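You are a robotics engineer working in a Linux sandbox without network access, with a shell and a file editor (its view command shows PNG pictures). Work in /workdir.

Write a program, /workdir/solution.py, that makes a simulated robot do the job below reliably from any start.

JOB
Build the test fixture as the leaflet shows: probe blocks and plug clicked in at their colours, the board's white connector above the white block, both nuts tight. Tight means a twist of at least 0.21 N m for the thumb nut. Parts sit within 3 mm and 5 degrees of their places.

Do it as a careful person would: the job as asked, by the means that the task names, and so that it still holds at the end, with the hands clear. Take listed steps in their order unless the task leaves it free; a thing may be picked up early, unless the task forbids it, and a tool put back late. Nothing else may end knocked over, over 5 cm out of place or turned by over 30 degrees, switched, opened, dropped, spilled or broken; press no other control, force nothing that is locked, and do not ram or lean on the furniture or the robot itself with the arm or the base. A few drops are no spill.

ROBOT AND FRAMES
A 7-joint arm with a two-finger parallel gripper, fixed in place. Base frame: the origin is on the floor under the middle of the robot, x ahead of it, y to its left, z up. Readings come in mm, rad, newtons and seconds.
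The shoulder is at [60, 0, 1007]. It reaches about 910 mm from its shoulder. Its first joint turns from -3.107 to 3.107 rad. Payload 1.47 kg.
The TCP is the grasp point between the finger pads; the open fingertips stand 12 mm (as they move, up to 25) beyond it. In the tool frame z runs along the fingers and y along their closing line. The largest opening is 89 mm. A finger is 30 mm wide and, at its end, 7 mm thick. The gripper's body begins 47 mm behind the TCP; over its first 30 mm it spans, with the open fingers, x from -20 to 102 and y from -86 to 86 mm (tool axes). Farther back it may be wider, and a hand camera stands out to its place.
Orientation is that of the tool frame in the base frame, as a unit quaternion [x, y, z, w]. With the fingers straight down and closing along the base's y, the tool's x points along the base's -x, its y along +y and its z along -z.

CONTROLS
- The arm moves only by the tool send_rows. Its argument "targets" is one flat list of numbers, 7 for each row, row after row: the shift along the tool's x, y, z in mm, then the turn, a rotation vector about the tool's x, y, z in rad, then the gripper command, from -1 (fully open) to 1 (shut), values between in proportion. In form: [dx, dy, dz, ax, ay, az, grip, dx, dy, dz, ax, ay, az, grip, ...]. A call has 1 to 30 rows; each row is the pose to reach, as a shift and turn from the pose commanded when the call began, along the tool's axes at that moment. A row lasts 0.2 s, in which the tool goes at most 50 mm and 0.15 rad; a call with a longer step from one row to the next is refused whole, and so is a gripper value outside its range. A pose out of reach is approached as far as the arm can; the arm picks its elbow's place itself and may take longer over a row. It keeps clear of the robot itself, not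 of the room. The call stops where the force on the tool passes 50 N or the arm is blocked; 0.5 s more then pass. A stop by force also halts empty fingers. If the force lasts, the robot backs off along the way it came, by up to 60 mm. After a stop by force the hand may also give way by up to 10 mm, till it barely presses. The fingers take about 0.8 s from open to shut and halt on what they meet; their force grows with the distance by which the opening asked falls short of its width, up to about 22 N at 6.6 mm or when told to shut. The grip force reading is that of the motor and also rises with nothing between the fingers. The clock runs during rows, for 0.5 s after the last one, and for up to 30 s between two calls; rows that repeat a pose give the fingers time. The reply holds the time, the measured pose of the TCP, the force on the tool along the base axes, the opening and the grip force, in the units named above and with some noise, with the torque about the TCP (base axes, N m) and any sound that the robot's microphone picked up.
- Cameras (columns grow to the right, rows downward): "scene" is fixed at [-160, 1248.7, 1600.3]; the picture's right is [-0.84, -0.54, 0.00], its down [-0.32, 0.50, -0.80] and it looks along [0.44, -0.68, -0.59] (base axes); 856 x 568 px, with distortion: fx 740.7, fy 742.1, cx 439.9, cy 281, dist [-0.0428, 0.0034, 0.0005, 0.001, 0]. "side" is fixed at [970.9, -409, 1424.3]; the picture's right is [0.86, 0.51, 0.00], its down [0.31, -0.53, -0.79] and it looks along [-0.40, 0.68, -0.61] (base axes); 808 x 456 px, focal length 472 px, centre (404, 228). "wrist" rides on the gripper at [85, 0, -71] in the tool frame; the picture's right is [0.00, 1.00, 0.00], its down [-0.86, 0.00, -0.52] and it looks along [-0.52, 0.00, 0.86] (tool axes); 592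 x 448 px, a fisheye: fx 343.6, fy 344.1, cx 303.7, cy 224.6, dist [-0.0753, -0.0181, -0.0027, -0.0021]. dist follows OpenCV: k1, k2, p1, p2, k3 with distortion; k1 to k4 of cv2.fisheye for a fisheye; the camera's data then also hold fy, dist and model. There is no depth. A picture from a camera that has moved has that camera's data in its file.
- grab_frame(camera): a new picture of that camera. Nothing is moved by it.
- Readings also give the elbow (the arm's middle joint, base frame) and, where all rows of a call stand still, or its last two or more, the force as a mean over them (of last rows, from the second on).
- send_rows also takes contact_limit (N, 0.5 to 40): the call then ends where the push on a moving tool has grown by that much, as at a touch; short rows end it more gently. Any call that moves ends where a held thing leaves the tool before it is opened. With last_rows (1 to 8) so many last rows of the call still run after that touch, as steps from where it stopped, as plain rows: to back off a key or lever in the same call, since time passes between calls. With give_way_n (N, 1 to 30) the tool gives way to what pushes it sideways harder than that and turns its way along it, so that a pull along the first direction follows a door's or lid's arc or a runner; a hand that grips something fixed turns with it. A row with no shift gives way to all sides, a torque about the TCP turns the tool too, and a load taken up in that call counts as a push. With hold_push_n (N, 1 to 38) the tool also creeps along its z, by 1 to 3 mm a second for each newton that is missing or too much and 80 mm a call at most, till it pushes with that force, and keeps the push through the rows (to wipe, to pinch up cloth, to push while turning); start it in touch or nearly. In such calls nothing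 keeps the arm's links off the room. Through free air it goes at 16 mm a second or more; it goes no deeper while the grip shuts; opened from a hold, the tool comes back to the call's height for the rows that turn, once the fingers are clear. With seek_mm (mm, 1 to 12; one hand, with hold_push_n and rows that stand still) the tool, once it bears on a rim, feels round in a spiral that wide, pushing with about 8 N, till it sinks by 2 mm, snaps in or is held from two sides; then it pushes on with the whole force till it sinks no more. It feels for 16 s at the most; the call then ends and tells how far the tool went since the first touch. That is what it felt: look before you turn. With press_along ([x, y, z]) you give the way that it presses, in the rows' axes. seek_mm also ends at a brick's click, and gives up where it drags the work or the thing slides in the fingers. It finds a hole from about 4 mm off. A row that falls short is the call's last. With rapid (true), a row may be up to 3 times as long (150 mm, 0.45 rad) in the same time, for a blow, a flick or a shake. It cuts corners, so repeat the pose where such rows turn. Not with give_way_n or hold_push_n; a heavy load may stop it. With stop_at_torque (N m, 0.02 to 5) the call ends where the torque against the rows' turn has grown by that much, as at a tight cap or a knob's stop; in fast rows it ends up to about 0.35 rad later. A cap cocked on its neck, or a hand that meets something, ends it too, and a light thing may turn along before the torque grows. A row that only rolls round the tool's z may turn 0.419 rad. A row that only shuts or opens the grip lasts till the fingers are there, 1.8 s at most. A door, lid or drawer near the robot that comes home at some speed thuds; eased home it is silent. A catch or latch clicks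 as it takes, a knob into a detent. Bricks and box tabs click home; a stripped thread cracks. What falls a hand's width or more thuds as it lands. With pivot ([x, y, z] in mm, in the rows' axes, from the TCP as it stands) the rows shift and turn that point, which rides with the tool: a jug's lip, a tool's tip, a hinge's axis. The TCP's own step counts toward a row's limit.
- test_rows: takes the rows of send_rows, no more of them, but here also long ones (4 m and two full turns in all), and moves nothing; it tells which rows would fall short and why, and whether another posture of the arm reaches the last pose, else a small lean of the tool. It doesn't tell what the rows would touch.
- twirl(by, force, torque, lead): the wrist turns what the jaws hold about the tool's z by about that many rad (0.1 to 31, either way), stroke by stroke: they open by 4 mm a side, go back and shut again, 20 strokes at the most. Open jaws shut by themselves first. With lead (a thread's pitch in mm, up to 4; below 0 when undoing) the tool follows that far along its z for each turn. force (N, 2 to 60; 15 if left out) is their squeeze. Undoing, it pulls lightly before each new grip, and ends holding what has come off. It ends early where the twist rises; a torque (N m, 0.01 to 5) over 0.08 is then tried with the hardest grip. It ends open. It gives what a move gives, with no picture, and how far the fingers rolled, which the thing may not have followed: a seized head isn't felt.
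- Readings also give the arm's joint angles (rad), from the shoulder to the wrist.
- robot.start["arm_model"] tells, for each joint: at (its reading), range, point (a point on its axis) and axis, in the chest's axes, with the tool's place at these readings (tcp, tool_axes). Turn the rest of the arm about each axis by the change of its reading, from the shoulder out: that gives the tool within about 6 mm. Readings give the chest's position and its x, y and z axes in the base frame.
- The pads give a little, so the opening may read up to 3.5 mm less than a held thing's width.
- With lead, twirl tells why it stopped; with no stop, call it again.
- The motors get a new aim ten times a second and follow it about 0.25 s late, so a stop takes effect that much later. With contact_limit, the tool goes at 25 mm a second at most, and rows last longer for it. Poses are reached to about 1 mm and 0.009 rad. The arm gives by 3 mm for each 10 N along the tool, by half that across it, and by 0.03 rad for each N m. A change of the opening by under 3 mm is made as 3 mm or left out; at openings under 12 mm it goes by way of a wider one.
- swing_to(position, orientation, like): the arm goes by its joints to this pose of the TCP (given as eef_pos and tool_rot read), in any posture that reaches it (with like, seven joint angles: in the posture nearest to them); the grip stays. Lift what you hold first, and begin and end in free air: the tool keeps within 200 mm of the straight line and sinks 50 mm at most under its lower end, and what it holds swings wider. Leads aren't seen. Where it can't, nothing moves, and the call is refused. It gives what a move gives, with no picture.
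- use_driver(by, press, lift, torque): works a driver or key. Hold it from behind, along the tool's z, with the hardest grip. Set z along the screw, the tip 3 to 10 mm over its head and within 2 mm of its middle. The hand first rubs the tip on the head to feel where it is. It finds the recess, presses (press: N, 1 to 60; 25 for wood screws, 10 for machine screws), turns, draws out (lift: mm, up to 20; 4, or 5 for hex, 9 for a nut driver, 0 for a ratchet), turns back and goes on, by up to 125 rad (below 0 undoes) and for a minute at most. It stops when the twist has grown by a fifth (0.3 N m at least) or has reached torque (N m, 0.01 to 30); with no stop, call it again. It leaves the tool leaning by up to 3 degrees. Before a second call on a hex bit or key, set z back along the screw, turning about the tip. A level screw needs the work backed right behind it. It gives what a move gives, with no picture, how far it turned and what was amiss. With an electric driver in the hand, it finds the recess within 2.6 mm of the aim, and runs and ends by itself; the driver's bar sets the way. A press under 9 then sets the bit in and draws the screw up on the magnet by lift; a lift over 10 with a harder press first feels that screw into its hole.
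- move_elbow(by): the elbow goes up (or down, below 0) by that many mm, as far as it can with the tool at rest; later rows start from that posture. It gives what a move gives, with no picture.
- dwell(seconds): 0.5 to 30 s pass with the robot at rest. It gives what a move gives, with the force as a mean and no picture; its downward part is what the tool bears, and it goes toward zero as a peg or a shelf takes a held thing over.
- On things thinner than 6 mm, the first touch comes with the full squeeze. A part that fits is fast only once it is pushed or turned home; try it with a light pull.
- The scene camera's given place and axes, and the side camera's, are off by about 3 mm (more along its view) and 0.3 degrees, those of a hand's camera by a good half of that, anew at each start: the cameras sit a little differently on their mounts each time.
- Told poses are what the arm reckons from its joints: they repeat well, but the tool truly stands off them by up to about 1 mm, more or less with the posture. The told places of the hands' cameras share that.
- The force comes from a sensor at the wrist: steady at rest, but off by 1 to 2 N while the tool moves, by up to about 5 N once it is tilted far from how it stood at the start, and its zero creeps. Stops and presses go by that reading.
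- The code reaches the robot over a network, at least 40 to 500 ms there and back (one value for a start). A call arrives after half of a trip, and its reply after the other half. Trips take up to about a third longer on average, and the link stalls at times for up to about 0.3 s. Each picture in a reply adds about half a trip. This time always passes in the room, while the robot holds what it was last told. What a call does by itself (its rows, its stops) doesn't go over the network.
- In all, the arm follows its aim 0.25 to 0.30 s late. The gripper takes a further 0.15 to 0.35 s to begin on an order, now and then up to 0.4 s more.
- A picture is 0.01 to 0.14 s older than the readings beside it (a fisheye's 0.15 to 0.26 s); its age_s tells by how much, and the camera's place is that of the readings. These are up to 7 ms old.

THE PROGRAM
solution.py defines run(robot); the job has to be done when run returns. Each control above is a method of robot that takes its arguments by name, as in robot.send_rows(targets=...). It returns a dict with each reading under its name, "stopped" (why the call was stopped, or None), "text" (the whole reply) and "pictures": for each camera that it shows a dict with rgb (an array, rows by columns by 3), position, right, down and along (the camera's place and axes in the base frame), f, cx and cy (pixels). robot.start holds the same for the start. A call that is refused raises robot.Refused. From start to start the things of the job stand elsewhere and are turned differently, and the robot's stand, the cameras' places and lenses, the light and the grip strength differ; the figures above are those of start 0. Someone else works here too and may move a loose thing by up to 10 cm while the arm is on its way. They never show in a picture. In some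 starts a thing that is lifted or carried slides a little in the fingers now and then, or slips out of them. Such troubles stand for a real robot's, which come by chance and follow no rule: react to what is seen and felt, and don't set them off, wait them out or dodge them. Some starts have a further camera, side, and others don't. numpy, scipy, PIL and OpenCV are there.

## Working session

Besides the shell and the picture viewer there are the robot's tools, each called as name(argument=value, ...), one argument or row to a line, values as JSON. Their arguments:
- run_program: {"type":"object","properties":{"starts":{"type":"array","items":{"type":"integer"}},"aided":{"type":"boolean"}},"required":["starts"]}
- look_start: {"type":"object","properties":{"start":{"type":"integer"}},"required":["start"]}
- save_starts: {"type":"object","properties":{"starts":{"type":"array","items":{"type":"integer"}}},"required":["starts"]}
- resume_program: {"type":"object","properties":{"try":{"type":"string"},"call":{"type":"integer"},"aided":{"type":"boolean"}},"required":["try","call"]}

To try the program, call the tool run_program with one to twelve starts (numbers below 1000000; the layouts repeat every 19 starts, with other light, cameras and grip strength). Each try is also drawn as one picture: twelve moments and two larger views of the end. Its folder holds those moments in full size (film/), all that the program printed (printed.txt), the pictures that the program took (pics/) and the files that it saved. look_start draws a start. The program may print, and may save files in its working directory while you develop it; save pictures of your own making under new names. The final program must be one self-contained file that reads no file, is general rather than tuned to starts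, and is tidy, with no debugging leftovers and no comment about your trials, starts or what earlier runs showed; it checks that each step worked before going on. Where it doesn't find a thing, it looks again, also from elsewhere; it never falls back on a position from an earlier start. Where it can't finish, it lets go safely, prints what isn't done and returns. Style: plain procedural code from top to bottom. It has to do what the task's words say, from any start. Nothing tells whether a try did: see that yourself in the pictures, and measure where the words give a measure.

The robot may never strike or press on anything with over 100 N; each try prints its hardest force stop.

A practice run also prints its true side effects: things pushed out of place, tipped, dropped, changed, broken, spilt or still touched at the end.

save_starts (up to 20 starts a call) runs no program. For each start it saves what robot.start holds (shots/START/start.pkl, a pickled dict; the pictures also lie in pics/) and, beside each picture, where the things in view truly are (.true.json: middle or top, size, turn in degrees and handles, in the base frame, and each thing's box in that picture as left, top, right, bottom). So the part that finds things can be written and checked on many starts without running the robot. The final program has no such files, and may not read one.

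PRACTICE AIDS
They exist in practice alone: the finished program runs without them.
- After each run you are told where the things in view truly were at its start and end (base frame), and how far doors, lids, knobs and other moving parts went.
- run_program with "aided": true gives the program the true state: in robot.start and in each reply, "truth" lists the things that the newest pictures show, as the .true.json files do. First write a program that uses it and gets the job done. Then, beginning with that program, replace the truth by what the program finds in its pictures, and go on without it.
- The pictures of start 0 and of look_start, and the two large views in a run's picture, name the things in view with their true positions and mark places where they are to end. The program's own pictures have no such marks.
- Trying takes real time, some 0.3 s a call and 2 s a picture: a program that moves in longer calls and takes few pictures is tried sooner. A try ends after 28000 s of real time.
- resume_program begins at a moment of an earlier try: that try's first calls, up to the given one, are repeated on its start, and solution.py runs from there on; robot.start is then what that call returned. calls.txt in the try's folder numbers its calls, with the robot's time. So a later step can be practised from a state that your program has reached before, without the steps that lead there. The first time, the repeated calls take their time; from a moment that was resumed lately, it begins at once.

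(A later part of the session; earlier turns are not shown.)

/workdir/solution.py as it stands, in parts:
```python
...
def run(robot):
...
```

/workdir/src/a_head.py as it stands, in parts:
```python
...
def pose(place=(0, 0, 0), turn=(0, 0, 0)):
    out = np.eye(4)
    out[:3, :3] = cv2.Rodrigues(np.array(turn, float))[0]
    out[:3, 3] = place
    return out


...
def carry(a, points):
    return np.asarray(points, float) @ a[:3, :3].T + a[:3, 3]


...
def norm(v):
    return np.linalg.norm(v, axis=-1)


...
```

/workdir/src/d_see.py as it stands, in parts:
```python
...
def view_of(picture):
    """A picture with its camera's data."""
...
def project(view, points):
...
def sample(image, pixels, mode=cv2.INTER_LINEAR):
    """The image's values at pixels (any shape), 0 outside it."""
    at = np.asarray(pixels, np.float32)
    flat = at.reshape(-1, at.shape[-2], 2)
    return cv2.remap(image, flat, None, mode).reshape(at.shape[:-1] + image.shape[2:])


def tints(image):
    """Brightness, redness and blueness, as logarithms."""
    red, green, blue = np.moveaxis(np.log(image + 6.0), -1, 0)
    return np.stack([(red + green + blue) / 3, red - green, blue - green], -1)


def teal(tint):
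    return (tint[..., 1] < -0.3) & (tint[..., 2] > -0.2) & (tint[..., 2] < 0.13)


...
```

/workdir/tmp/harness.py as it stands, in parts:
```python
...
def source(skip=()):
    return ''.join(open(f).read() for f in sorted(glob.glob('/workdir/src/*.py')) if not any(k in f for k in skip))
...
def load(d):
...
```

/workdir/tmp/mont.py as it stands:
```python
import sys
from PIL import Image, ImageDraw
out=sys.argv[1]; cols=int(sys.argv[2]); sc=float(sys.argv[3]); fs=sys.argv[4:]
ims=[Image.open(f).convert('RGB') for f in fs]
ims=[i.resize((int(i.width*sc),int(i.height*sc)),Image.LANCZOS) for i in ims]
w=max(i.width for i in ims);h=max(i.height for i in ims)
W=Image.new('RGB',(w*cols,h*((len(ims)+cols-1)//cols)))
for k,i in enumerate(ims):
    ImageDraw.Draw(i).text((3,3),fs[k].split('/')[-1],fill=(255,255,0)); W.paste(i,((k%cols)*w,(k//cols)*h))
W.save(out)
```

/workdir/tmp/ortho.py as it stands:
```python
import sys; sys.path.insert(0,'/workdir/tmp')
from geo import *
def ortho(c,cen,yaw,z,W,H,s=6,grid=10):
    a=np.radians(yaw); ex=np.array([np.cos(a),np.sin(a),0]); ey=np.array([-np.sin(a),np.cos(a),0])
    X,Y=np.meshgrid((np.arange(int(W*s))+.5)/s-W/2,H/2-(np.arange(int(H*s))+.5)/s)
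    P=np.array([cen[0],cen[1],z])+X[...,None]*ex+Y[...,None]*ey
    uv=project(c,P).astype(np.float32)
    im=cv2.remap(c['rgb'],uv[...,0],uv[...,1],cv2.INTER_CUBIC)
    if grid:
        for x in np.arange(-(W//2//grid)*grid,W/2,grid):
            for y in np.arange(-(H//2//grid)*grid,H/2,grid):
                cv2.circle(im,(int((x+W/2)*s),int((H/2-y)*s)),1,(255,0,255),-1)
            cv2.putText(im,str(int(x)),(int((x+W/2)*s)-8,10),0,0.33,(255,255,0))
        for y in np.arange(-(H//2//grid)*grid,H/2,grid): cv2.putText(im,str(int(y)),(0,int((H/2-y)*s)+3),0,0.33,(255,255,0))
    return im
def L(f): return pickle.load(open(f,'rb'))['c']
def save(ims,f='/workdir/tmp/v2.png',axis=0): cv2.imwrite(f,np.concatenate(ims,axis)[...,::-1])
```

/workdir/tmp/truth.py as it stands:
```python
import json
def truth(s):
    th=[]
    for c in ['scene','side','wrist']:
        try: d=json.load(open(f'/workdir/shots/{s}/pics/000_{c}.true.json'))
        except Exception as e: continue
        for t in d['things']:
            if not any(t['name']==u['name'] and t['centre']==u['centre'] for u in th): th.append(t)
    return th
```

```bash
cd /workdir
python3 - <<'EOF'
import sys; sys.path.insert(0,'tmp')
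from harness import *
import subprocess
D=load('runs/013_start6')
fs=[d['file'] for d in D if d['tag'].startswith('over') and not any(k in d['tag'] for k in('red','yellow','blue'))]
print([d['tag'] for d in D if d['file'] in fs])
fs=[fs[i] for i in (0,1,2,4,5,7,8,10,11)]
subprocess.run(['python3','tmp/mont.py','tmp/v.png','3','1']+fs)
EOF
```

```text
['over plug', 'over white', 'over brass', 'over brass', 'over carrier', 'over pin', 'over pin', 'over board', 'over black', 'over black', 'over clear', 'over nut']
```

View /workdir/tmp/v.png

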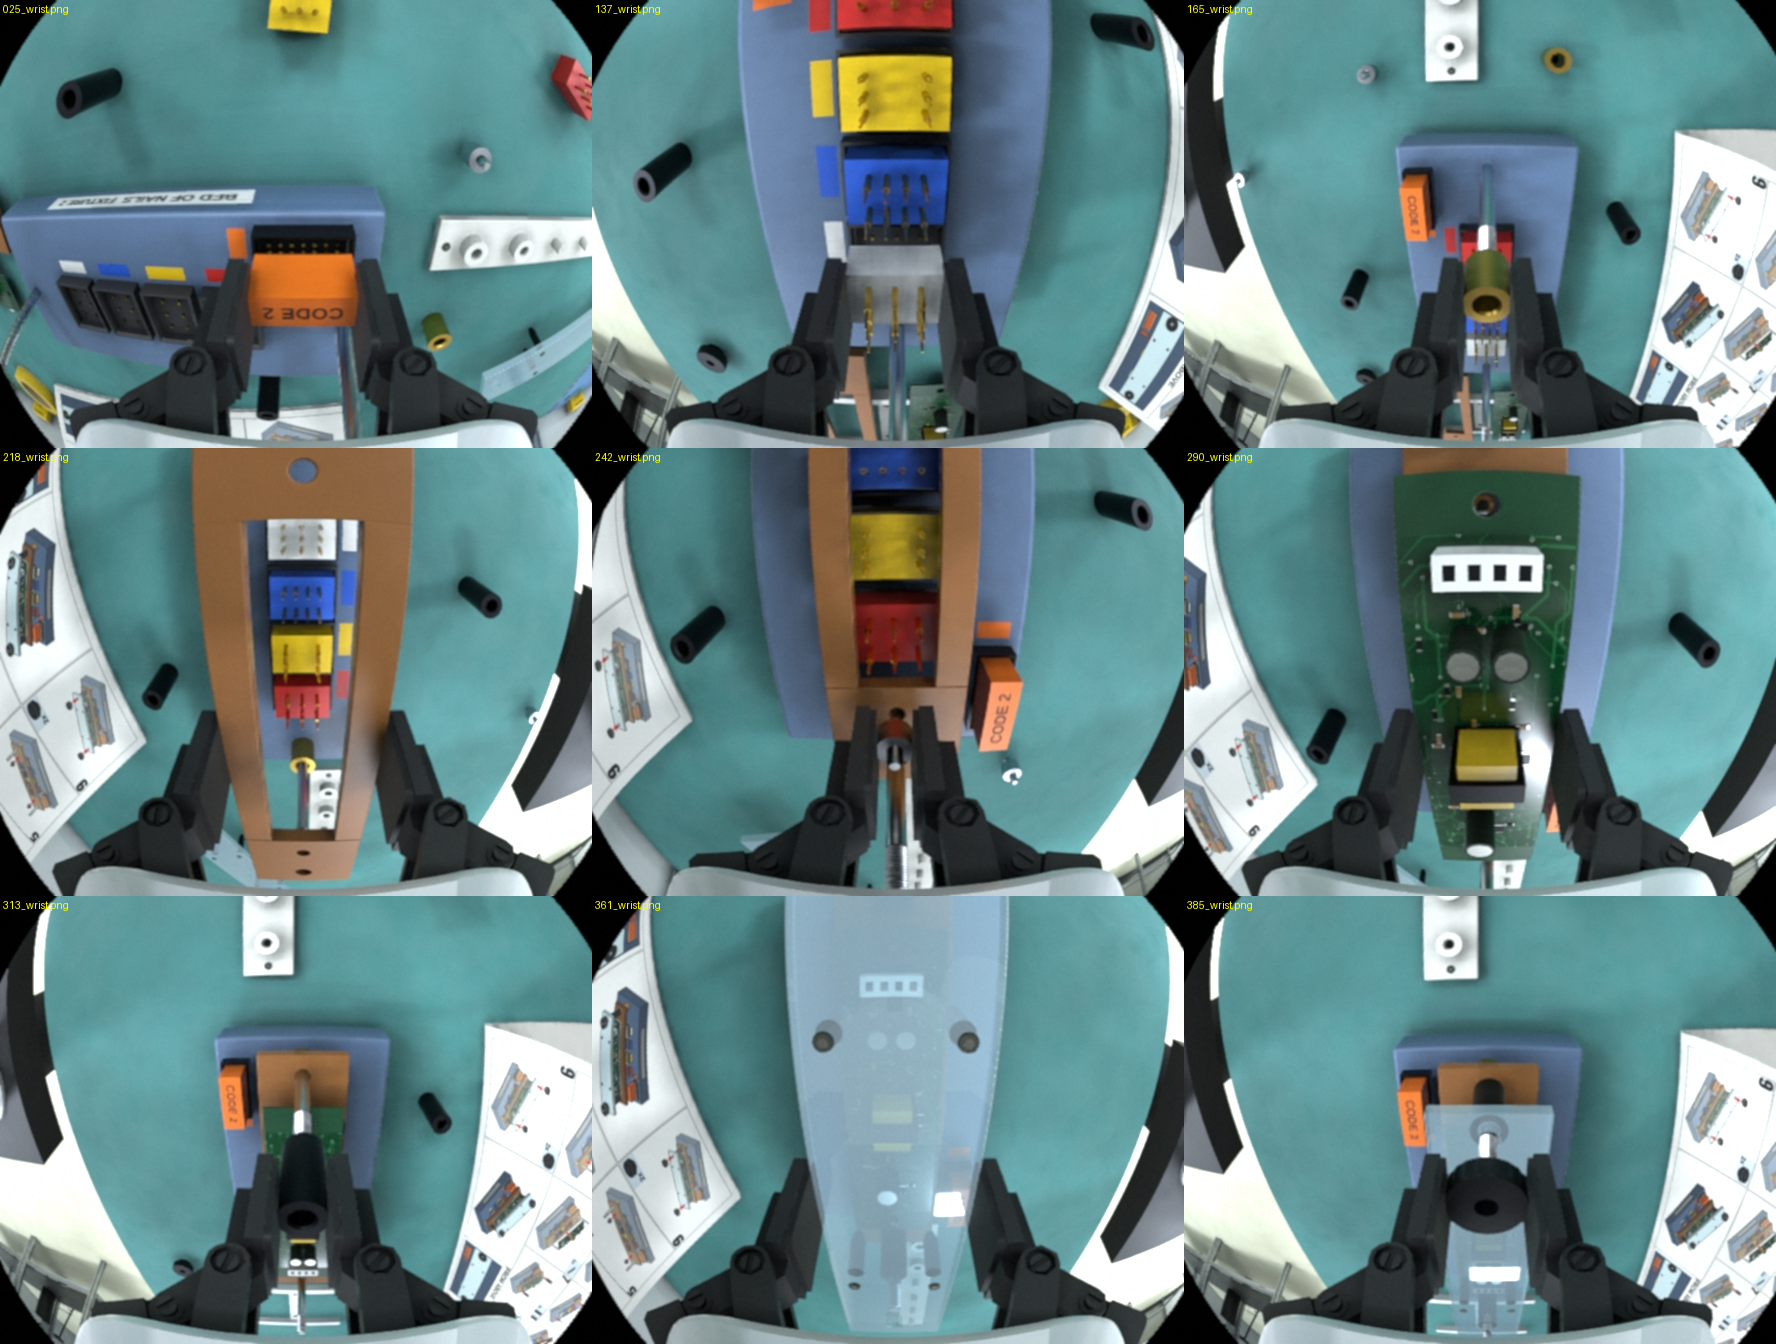

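```bash
cd /workdir; cat > tmp/t1.py <<'EOF'
import sys; sys.path.insert(0,'/workdir/tmp')
from harness import *
from ortho import *
D=load('runs/013_start6')
d=[d for d in D if d['tag']=='over board'][0]; t=[t for t in d['truth'] if 'board' in t['name']][0]; print(t,d['r'])
a=ortho(d['c'],t['centre'],t['yaw'],t['foot_top_z'][0]+2,200,60,6)
d=[d for d in D if d['tag']=='look sample board'][0]; t=[t for t in d['truth'] if 'board' in t['name']][0]; print(t,d['c']['position'])
b=ortho(d['c'],t['centre'],t['yaw'],t['foot_top_z'][0]+2,200,60,6)
d=[d for d in D if d['tag']=='done board'][0]; t=[t for t in d['truth'] if 'board' in t['name']][0]; print(t,d['c']['position'])
c=ortho(d['c'],t['centre'],t['yaw'],t['foot_top_z'][0]+2,200,60,6)
save([a,b,c])
for r in glob.glob('runs/0[01][89_1]*'):
    try: M=pickle.load(open(r+'/meta.pkl','rb'))
    except: continue
    L=B=None
    for m in M:
        for t in m['truth'] or []:
            if t['name']=='leaflet': L=t
            if t['name']=='fixture base': B=t
    if L and B:
        a=np.radians(B['yaw']); v=np.array(L['centre'][:2])-B['centre'][:2]
        print(r,L['size'],L['foot_top_z'],'rel',np.round([v@[np.cos(a),np.sin(a)],v@[-np.sin(a),np.cos(a)]]),L['yaw']-B['yaw'],'r',int(np.hypot(L['centre'][0]-60,L['centre'][1])))
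print(set(t['name'] for r in glob.glob('runs/0*/meta.pkl') for m in pickle.load(open(r,'rb')) for t in m['truth'] or []))
EOF
python3 tmp/t1.py
```

```text
{'name': 'sample board', 'centre': [506.0, -100.0, 839.0], 'size': [184.0, 50.0, 24.0], 'yaw': -90.0, 'tilt': 0, 'foot_top_z': [826.0, 851.0]} {'time_s': 455.3, 'eef_pos': [506.0, -99.5, 847.5], 'tool_rot': [0.708, -0.706, 0.0, 0.0], 'width': 50.0, 'joint angles': [-0.021, 0.133, -0.201, 2.258, 0.037, 0.754, 1.323]}
{'name': 'sample board', 'centre': [541.0, -390.0, 764.0], 'size': [184.0, 50.0, 24.0], 'yaw': -90.0, 'tilt': 0, 'foot_top_z': [752.0, 776.0]} [ 608.3 -439.7 1009.9]
{'name': 'sample board', 'centre': [507.0, -99.0, 824.0], 'size': [184.0, 50.0, 24.0], 'yaw': -90.0, 'tilt': 0, 'foot_top_z': [812.0, 836.0]} [ 499.2 -182.7 1015.4]
{'blue probe block', 'sample board', 'brown carrier plate', 'fixture base', 'locating pin', 'thumb nut', 'short brass spacer', 'red probe block', 'clear pressure plate', 'long black spacer', 'white probe block', 'orange coding plug', 'yellow probe block'}
```

View /workdir/tmp/v2.png

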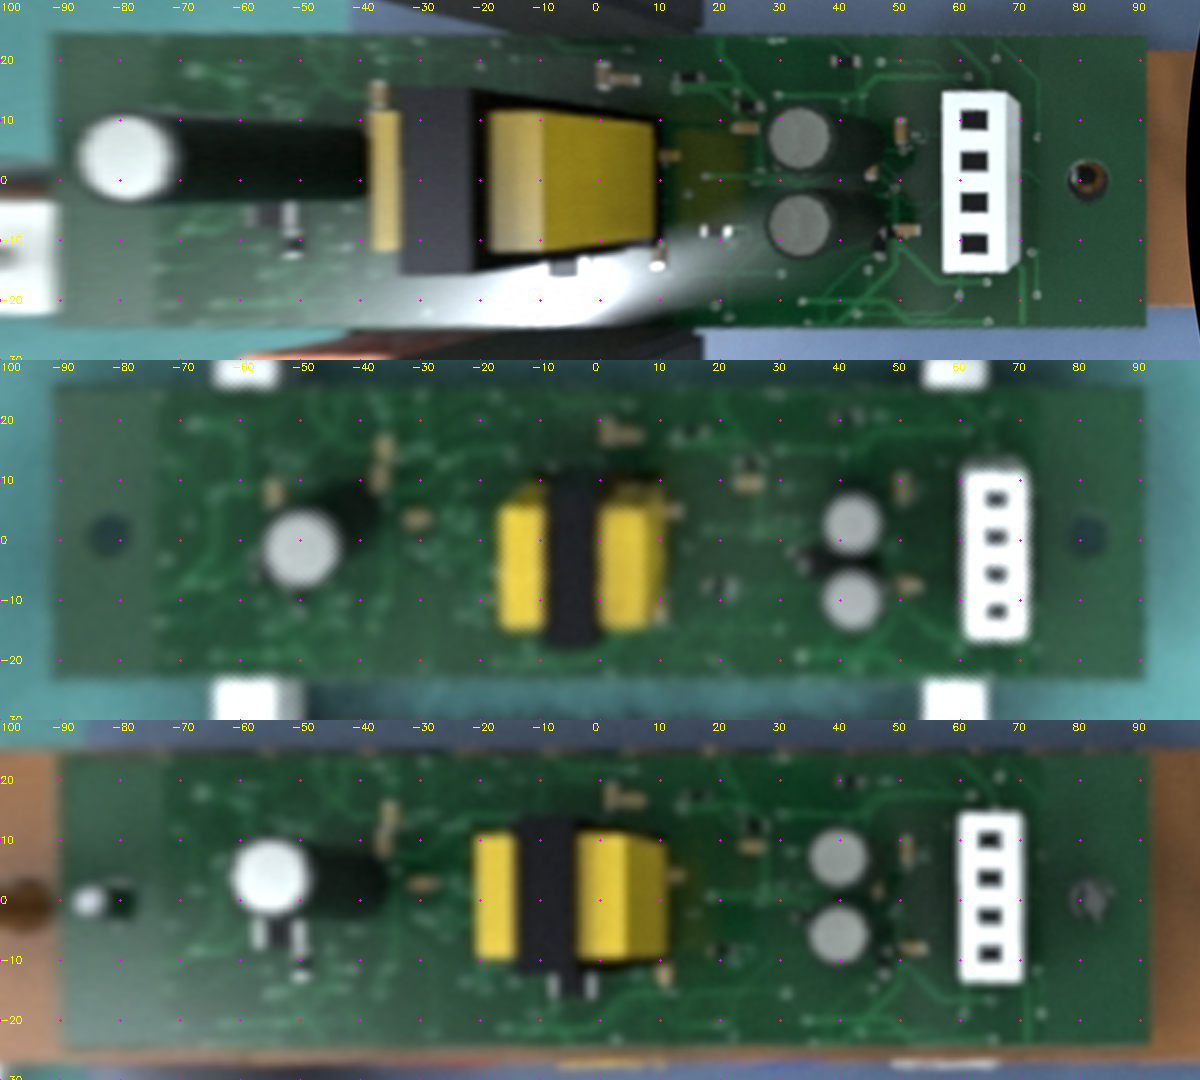

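```bash
cd /workdir; cat > tmp/stats.py <<'EOF'
import sys; sys.path.insert(0,'/workdir/tmp')
from harness import *
exec(source()); S.mount_error=np.eye(4); S.width=89
rng=np.random.default_rng(0)
def boxpts(sx,sy,z0,z1,at=(0,0),m=2.5,n=30,sides=True):
    P=[np.c_[rng.uniform(-sx/2+m,sx/2-m,n)+at[0],rng.uniform(-sy/2+m,sy/2-m,n)+at[1],np.full(n,z1)]];N=[np.tile([0,0,1],(n,1))]
    if sides:
      for s in(-1,1):
        P.append(np.c_[np.full(n,s*sx/2)+at[0],rng.uniform(-sy/2+m,sy/2-m,n)+at[1],rng.uniform(z0+4,z1-4,n)]);N.append(np.tile([s,0,0],(n,1)))
        P.append(np.c_[rng.uniform(-sx/2+m,sx/2-m,n)+at[0],np.full(n,s*sy/2)+at[1],rng.uniform(z0+4,z1-4,n)]);N.append(np.tile([0,s,0],(n,1)))
    return np.vstack(P),np.vstack(N)
def rodpts(r,z0,z1,rt,n=30):
    a=rng.uniform(0,6.3,n); u=np.c_[np.cos(a),np.sin(a),0*a]
    return np.vstack([u*rt+[0,0,z1],u*r+np.c_[0*a,0*a,rng.uniform(z0+3,z1-3,n)]]),np.vstack([np.tile([0,0,1],(n,1)),u])
M={'red probe':[('red',boxpts(24,34,0,20))],'yellow probe':[('yellow',boxpts(24,34,0,20))],'blue probe':[('blue',boxpts(24,34,0,20))],'white probe':[('white',boxpts(24,34,0,20))],
'plug':[('orange',boxpts(38,14,0,26))],'brass':[('brass',rodpts(9,0,22,7))],'black':[('black',rodpts(9,0,40,7))],'nut':[('nut',rodpts(15,0,16,10))],'pin':[('pin',rodpts(7,7.5,17.5,5))],
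'carrier':[('brown',boxpts(230,13,0,8,(0,21.5),sides=False))],'board':[('green',boxpts(180,10,0,2,(0,19),sides=False)),('trafo',boxpts(7,18,0,22,(7.5,0),sides=False))],
'clear':[('clear',boxpts(240,54,26,34,sides=False))],'base':[('slate',boxpts(240,30,0,32,(0,42),sides=False))]+[('tag'+n,boxpts(22,8,0,32,(x,-27),sides=False,n=5)) for n,x in(('R',-51),('Y',-17),('B',17),('W',51))]}
out={}
for r in sorted(glob.glob('runs/009_*')+glob.glob('runs/011_*')+glob.glob('runs/008_*')):
    try: D=load(r)
    except Exception as e: continue
    for d in D:
        v=view_of(d['c']); T=tints(v.image); m=teal(T)&(v.image.sum(-1)>90)
        if m.mean()<0.05: continue
        mat=np.median(T[m],0); out.setdefault('matabs',[]).append(mat[None]); 
        out.setdefault('mat',[]).append((T[m]-mat)[::600])
        for t in d['truth']:
            if t['tilt']: continue
            for k,L in M.items():
                if k not in t['name']: continue
                A=pose([*t['centre'][:2],t['foot_top_z'][0]],(0,0,np.radians(t['yaw'])))
                for n,(P,N) in L:
                    P=carry(A,P); N=N@A[:3,:3].T; e=v.told[:3,3]-P; dist=norm(e)
                    uv=project(v,P); ok=((e*N).sum(1)/dist>0.45)&(dist<(330 if n in('pin','brass','black','trafo') or 'tag' in n else 450))&(norm(uv-v.centre)<280)&(uv[:,1]>5)&(uv[:,1]<255)
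                    if ok.any():
                        x=sample(T,uv[ok][None])[0]-mat; top=N[ok][:,2]>.5
                        out.setdefault(n,[]).append(x[top]); out.setdefault(n+'_s',[]).append(x[~top])
out={k:np.vstack(v) for k,v in out.items() if len(np.vstack(v))}
pickle.dump(out,open('tmp/stats.pkl','wb'))
for k in sorted(out):
    x=out[k]; print(f'{k:9s}{len(x):6d}',*[np.percentile(x[:,i],[3,15,50,85,97]) for i in range(3)])
im=np.full((900,1200,3),255,np.uint8)
cols=dict(red=(0,0,255),yellow=(0,220,240),blue=(255,0,0),white=(200,200,200),orange=(0,130,255),brass=(0,130,130),black=(0,0,0),nut=(60,60,60),pin=(255,0,255),brown=(30,70,140),green=(0,130,0),clear=(255,220,120),slate=(160,100,90),mat=(150,200,0))
for k,x in out.items():
    c=cols.get(k.replace('_s',''))
    if c is None: continue
    for p in x[rng.permutation(len(x))[:1200]]: cv2.circle(im,(int(250+p[1]*380),int(380-p[2]*300)),1,c,-1)
for a in np.arange(-.5,2.5,.5): cv2.putText(im,str(a),(int(250+a*380),890),0,.5,(0,0,0))
for a in np.arange(-1.5,1.5,.5): cv2.putText(im,str(a),(0,int(380-a*300)),0,.5,(0,0,0))
cv2.imwrite('tmp/v.png',im)
EOF
python3 tmp/stats.py
```

```text
black      3499 [-2.02 -1.39 -1.03 -0.33  0.03] [0.01 0.09 0.35 0.43 0.47] [-0.02  0.01  0.06  0.1   0.13]
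black_s     329 [-2.08 -1.89 -1.72 -1.23 -0.8 ] [-0.18 -0.1   0.04  0.25  0.44] [-0.08 -0.02  0.02  0.08  0.12]
blue       2881 [-0.66 -0.46 -0.3  -0.13  0.07] [-0.12 -0.07  0.06  0.24  0.38] [0.21 0.45 0.64 0.72 0.75]
blue_s      698 [-1.14 -1.04 -0.83 -0.63 -0.38] [-0.55 -0.48 -0.38 -0.28 -0.07] [0.53 0.67 0.72 0.75 0.78]
brass      3530 [-1.42 -0.52 -0.2   0.03  0.45] [0.11 0.35 0.61 0.66 0.69] [-0.92 -0.74 -0.61 -0.26 -0.06]
brass_s     189 [-1.12 -0.98 -0.8  -0.55 -0.3 ] [0.04 0.11 0.2  0.39 0.63] [-0.84 -0.81 -0.71 -0.57 -0.26]
brown      2140 [-0.25 -0.19 -0.11  0.08  0.2 ] [0.61 0.74 0.83 0.87 0.88] [-0.53 -0.5  -0.41 -0.25 -0.15]
clear      2575 [0.18 0.26 0.3  0.34 0.39] [0.23 0.26 0.28 0.3  0.33] [0.05 0.06 0.07 0.08 0.08]
green      1618 [-1.39 -1.12 -0.78 -0.54  0.03] [-0.5  -0.3  -0.03  0.19  0.51] [-0.68 -0.48 -0.3  -0.18 -0.04]
mat       89941 [-0.49 -0.17 -0.    0.1   0.19] [-0.06 -0.03  0.    0.04  0.1 ] [-0.02 -0.01  0.    0.01  0.02]
matabs      459 [4.25 4.41 4.55 4.65 4.7 ] [-0.55 -0.52 -0.47 -0.43 -0.4 ] [-0.12 -0.1  -0.07 -0.02 -0.01]
nut        2469 [-1.35 -1.25 -0.9  -0.26  0.2 ] [0.14 0.35 0.43 0.45 0.47] [-0.01  0.01  0.04  0.05  0.07]
nut_s       268 [-2.08 -1.88 -1.36 -0.68 -0.25] [-0.13 -0.06  0.04  0.29  0.44] [-0.09 -0.05 -0.01  0.03  0.05]
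orange     2663 [-0.24 -0.1   0.08  0.29  0.45] [0.71 0.91 1.04 1.13 1.17] [-0.96 -0.85 -0.55 -0.29 -0.16]
orange_s    965 [-1.01 -0.88 -0.72 -0.33  0.05] [0.78 0.97 1.03 1.1  1.16] [-1.07 -0.95 -0.82 -0.63 -0.37]
pin        3603 [-0.35 -0.22 -0.05  0.27  0.7 ] [0.05 0.18 0.36 0.43 0.46] [-0.01  0.01  0.03  0.05  0.07]
pin_s       267 [-0.63 -0.55 -0.42  0.04  0.27] [-0.1  -0.06  0.01  0.37  0.45] [-0.01  0.    0.02  0.04  0.06]
red        3454 [-0.81 -0.58 -0.44 -0.25 -0.09] [0.97 1.29 1.57 1.74 1.82] [-0.4  -0.21 -0.08 -0.02  0.  ]
red_s      1198 [-1.35 -1.2  -0.9  -0.56 -0.34] [0.96 1.42 1.61 1.75 1.83] [-0.16 -0.12 -0.08 -0.03 -0.  ]
slate      3458 [-0.1  -0.01  0.05  0.13  0.29] [0.24 0.26 0.27 0.3  0.33] [0.18 0.21 0.23 0.24 0.25]
tagB        386 [-0.6  -0.45 -0.26 -0.12  0.  ] [-0.19 -0.14 -0.05  0.11  0.22] [0.46 0.59 0.71 0.75 0.77]
tagR        364 [-0.75 -0.61 -0.43 -0.2   0.05] [0.77 1.2  1.59 1.73 1.81] [-0.1  -0.07 -0.03  0.06  0.14]
tagW        381 [0.24 0.34 0.55 0.66 0.72] [0.4  0.43 0.45 0.46 0.47] [-0.01 -0.    0.01  0.03  0.08]
tagY        379 [-0.32 -0.19 -0.01  0.17  0.27] [0.54 0.58 0.63 0.65 0.66] [-1.76 -1.57 -1.25 -0.68 -0.36]
trafo       929 [-1.34 -0.14 -0.02  0.1   0.27] [0.23 0.59 0.62 0.64 0.65] [-1.27 -1.21 -1.1  -0.84 -0.47]
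white      2610 [-0.12  0.11  0.34  0.54  0.65] [0.4  0.45 0.48 0.53 0.58] [-0.29 -0.16 -0.03  0.01  0.01]
white_s    1246 [-0.39 -0.25 -0.03  0.27  0.5 ] [0.32 0.36 0.38 0.42 0.45] [-0.05 -0.04 -0.01  0.    0.01]
yellow     3174 [-0.54 -0.24 -0.01  0.17  0.32] [0.51 0.61 0.64 0.68 0.74] [-1.89 -1.58 -1.23 -0.81 -0.46]
yellow_s   1378 [-1.07 -0.85 -0.6  -0.34 -0.02] [0.45 0.5  0.57 0.62 0.64] [-1.83 -1.68 -1.46 -1.15 -0.6 ]
```

View /workdir/tmp/v.png

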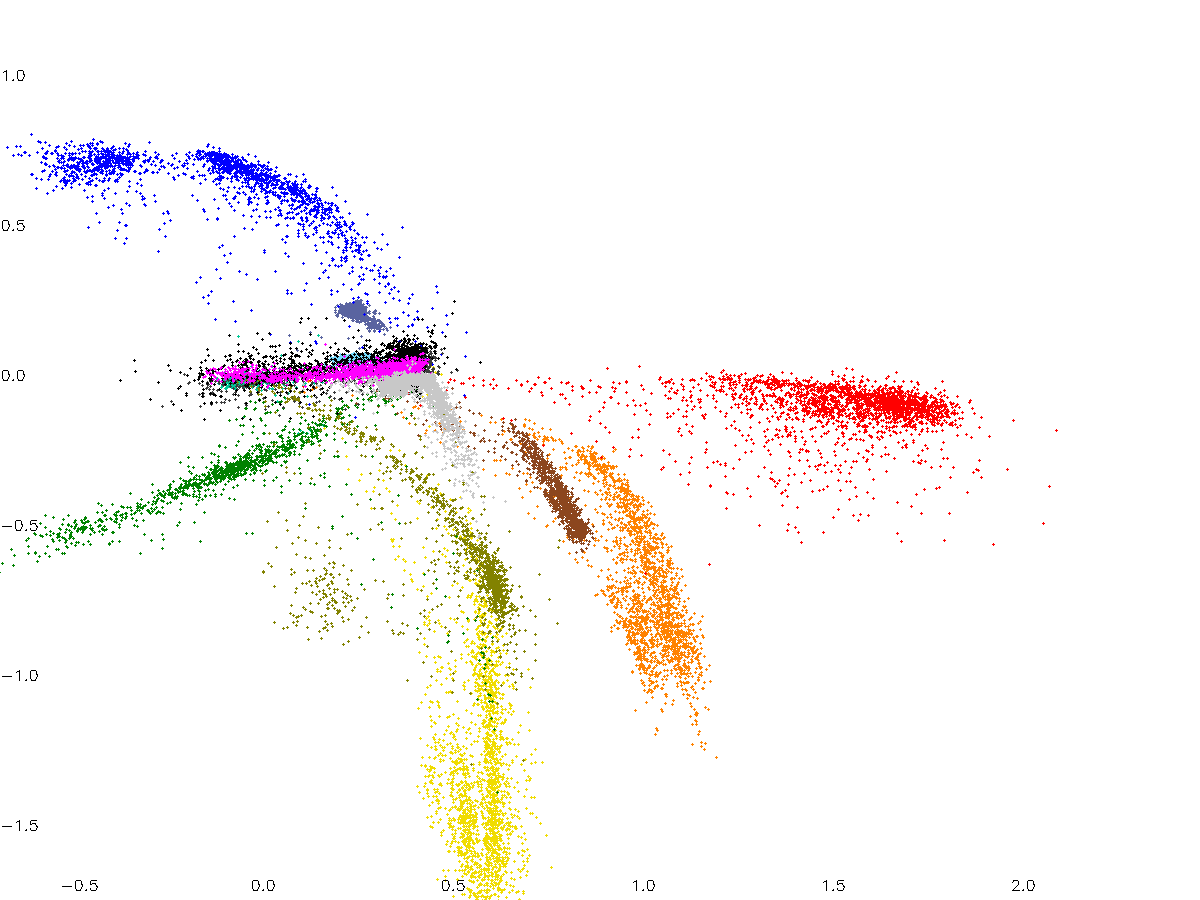

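```bash
cd /workdir; cat > tmp/t2.py <<'EOF'
import sys; sys.path.insert(0,'/workdir/tmp')
from harness import *
from geo import project
import cv2
ims=[]
for r in sorted(glob.glob('runs/009_*')+glob.glob('runs/011_*')):
    try: D=load(r)
    except Exception as e: continue
    seen={}
    for d in D:
        if not d['tag'].startswith('look'): continue
        for t in d['truth']:
            if t['size'][0]>100: continue
            odd=t['tilt'] or t['foot_top_z'][0]>741
            if not(odd or 'pin' in t['name']): continue
            dist=np.linalg.norm(d['c']['position']-t['centre']); uv=project(d['c'],t['centre'])
            if dist>300 or not(50<uv[0]<540 and 40<uv[1]<260): continue
            k=(t['name'],tuple(t['centre'])); seen[k]=seen.get(k,0)+1
            if seen[k]>(3 if odd else 1): continue
            im=cv2.getRectSubPix(d['c']['rgb'],(80,80),tuple(map(float,uv))); im=cv2.resize(im,None,fx=2.5,fy=2.5,interpolation=cv2.INTER_CUBIC)
            cv2.putText(im,f"{r[-2:]} {t['name'][:12]} z{t['foot_top_z'][0]:.0f} t{t['tilt']}",(2,12),0,.4,(255,255,0)); ims.append(im)
print(len(ims)); ims=ims[:40]
while len(ims)%8: ims.append(ims[0]*0)
cv2.imwrite('tmp/v.png',np.vstack([np.hstack(ims[i:i+8]) for i in range(0,len(ims),8)])[...,::-1])
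EOF
python3 tmp/t2.py; grep -l leaflet shots/*/pics/*.true.json | head; python3 - <<'EOF'
import sys; sys.path.insert(0,'/workdir/tmp')
from truth import *
import numpy as np
for s in range(19):
    o=[]
    for t in truth(s):
        c=t['centre']; r=np.hypot(c[0]-60,c[1]); b=np.degrees(np.arctan2(c[1],c[0]-60))
        if r>690 or t['tilt'] or (t['foot_top_z'][0]>741 and t['size'][0]<100): o.append(f"{t['name'].split()[1]} r{r:.0f} rel{(t['yaw']-b+90)%180-90:.0f} t{t['tilt']} z{t['foot_top_z'][0]:.0f}-{t['foot_top_z'][1]:.0f}")
    b=[t for t in truth(s) if 'base' in t['name']][0]; c=b['centre']
    print(s,f"base r{np.hypot(c[0]-60,c[1]):.0f} rel{(b['yaw']-np.degrees(np.arctan2(c[1],c[0]-60))+180)%360-180:.0f} |",'; '.join(o))
EOF
```

```text
33
0 base r636 rel-37 | carrier r698 rel-51 t0 z752-760; board r761 rel-59 t0 z752-776; pressure r794 rel-18 t0 z740-774; probe r695 rel11 t0 z740-778
1 base r558 rel-165 | board r741 rel-48 t0 z752-776; pressure r706 rel66 t0 z740-774
2 base r578 rel37 | board r732 rel16 t8 z740-776; black r750 rel-20 t0 z740-780
3 base r487 rel129 | board r764 rel-60 t5 z740-779; black r435 rel-18 t0 z746-786
4 base r594 rel37 | carrier r753 rel-38 t0 z752-760; board r833 rel45 t14 z740-775
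5 base r457 rel-77 | pressure r693 rel-20 t0 z740-774; brass r492 rel75 t90 z737-760
6 base r457 rel-77 | 
7 base r560 rel-65 | carrier r704 rel-44 t0 z752-760; board r769 rel-34 t15 z740-776; pressure r742 rel-7 t0 z740-774; brass r497 rel57 t0 z746-768; pin r698 rel-72 t0 z740-765
8 base r418 rel143 | carrier r560 rel-41 t16 z740-763; black r450 rel51 t90 z737-760
9 base r623 rel-80 | board r805 rel89 t6 z740-783; pressure r762 rel42 t0 z740-774
10 base r476 rel174 | pin r412 rel3 t0 z746-771
11 base r477 rel13 | carrier r622 rel-59 t16 z740-763; board r748 rel-53 t0 z752-776; black r728 rel-5 t0 z740-780
12 base r619 rel-98 | carrier r555 rel-43 t13 z740-760; pressure r771 rel-18 t0 z740-774; brass r697 rel53 t0 z740-762; black r717 rel35 t0 z740-780
13 base r455 rel-0 | 
14 base r446 rel-146 | board r672 rel-68 t12 z740-786
15 base r569 rel-24 | board r723 rel-75 t7 z740-786; pressure r822 rel19 t0 z740-774
16 base r555 rel112 | board r706 rel-65 t0 z752-776; pressure r700 rel66 t0 z740-774; black r616 rel45 t0 z746-786
17 base r518 rel-163 | pressure r725 rel68 t0 z740-774; brass r690 rel-11 t0 z740-762
18 base r356 rel31 | carrier r547 rel-44 t12 z740-769; board r635 rel-25 t5 z740-780
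```

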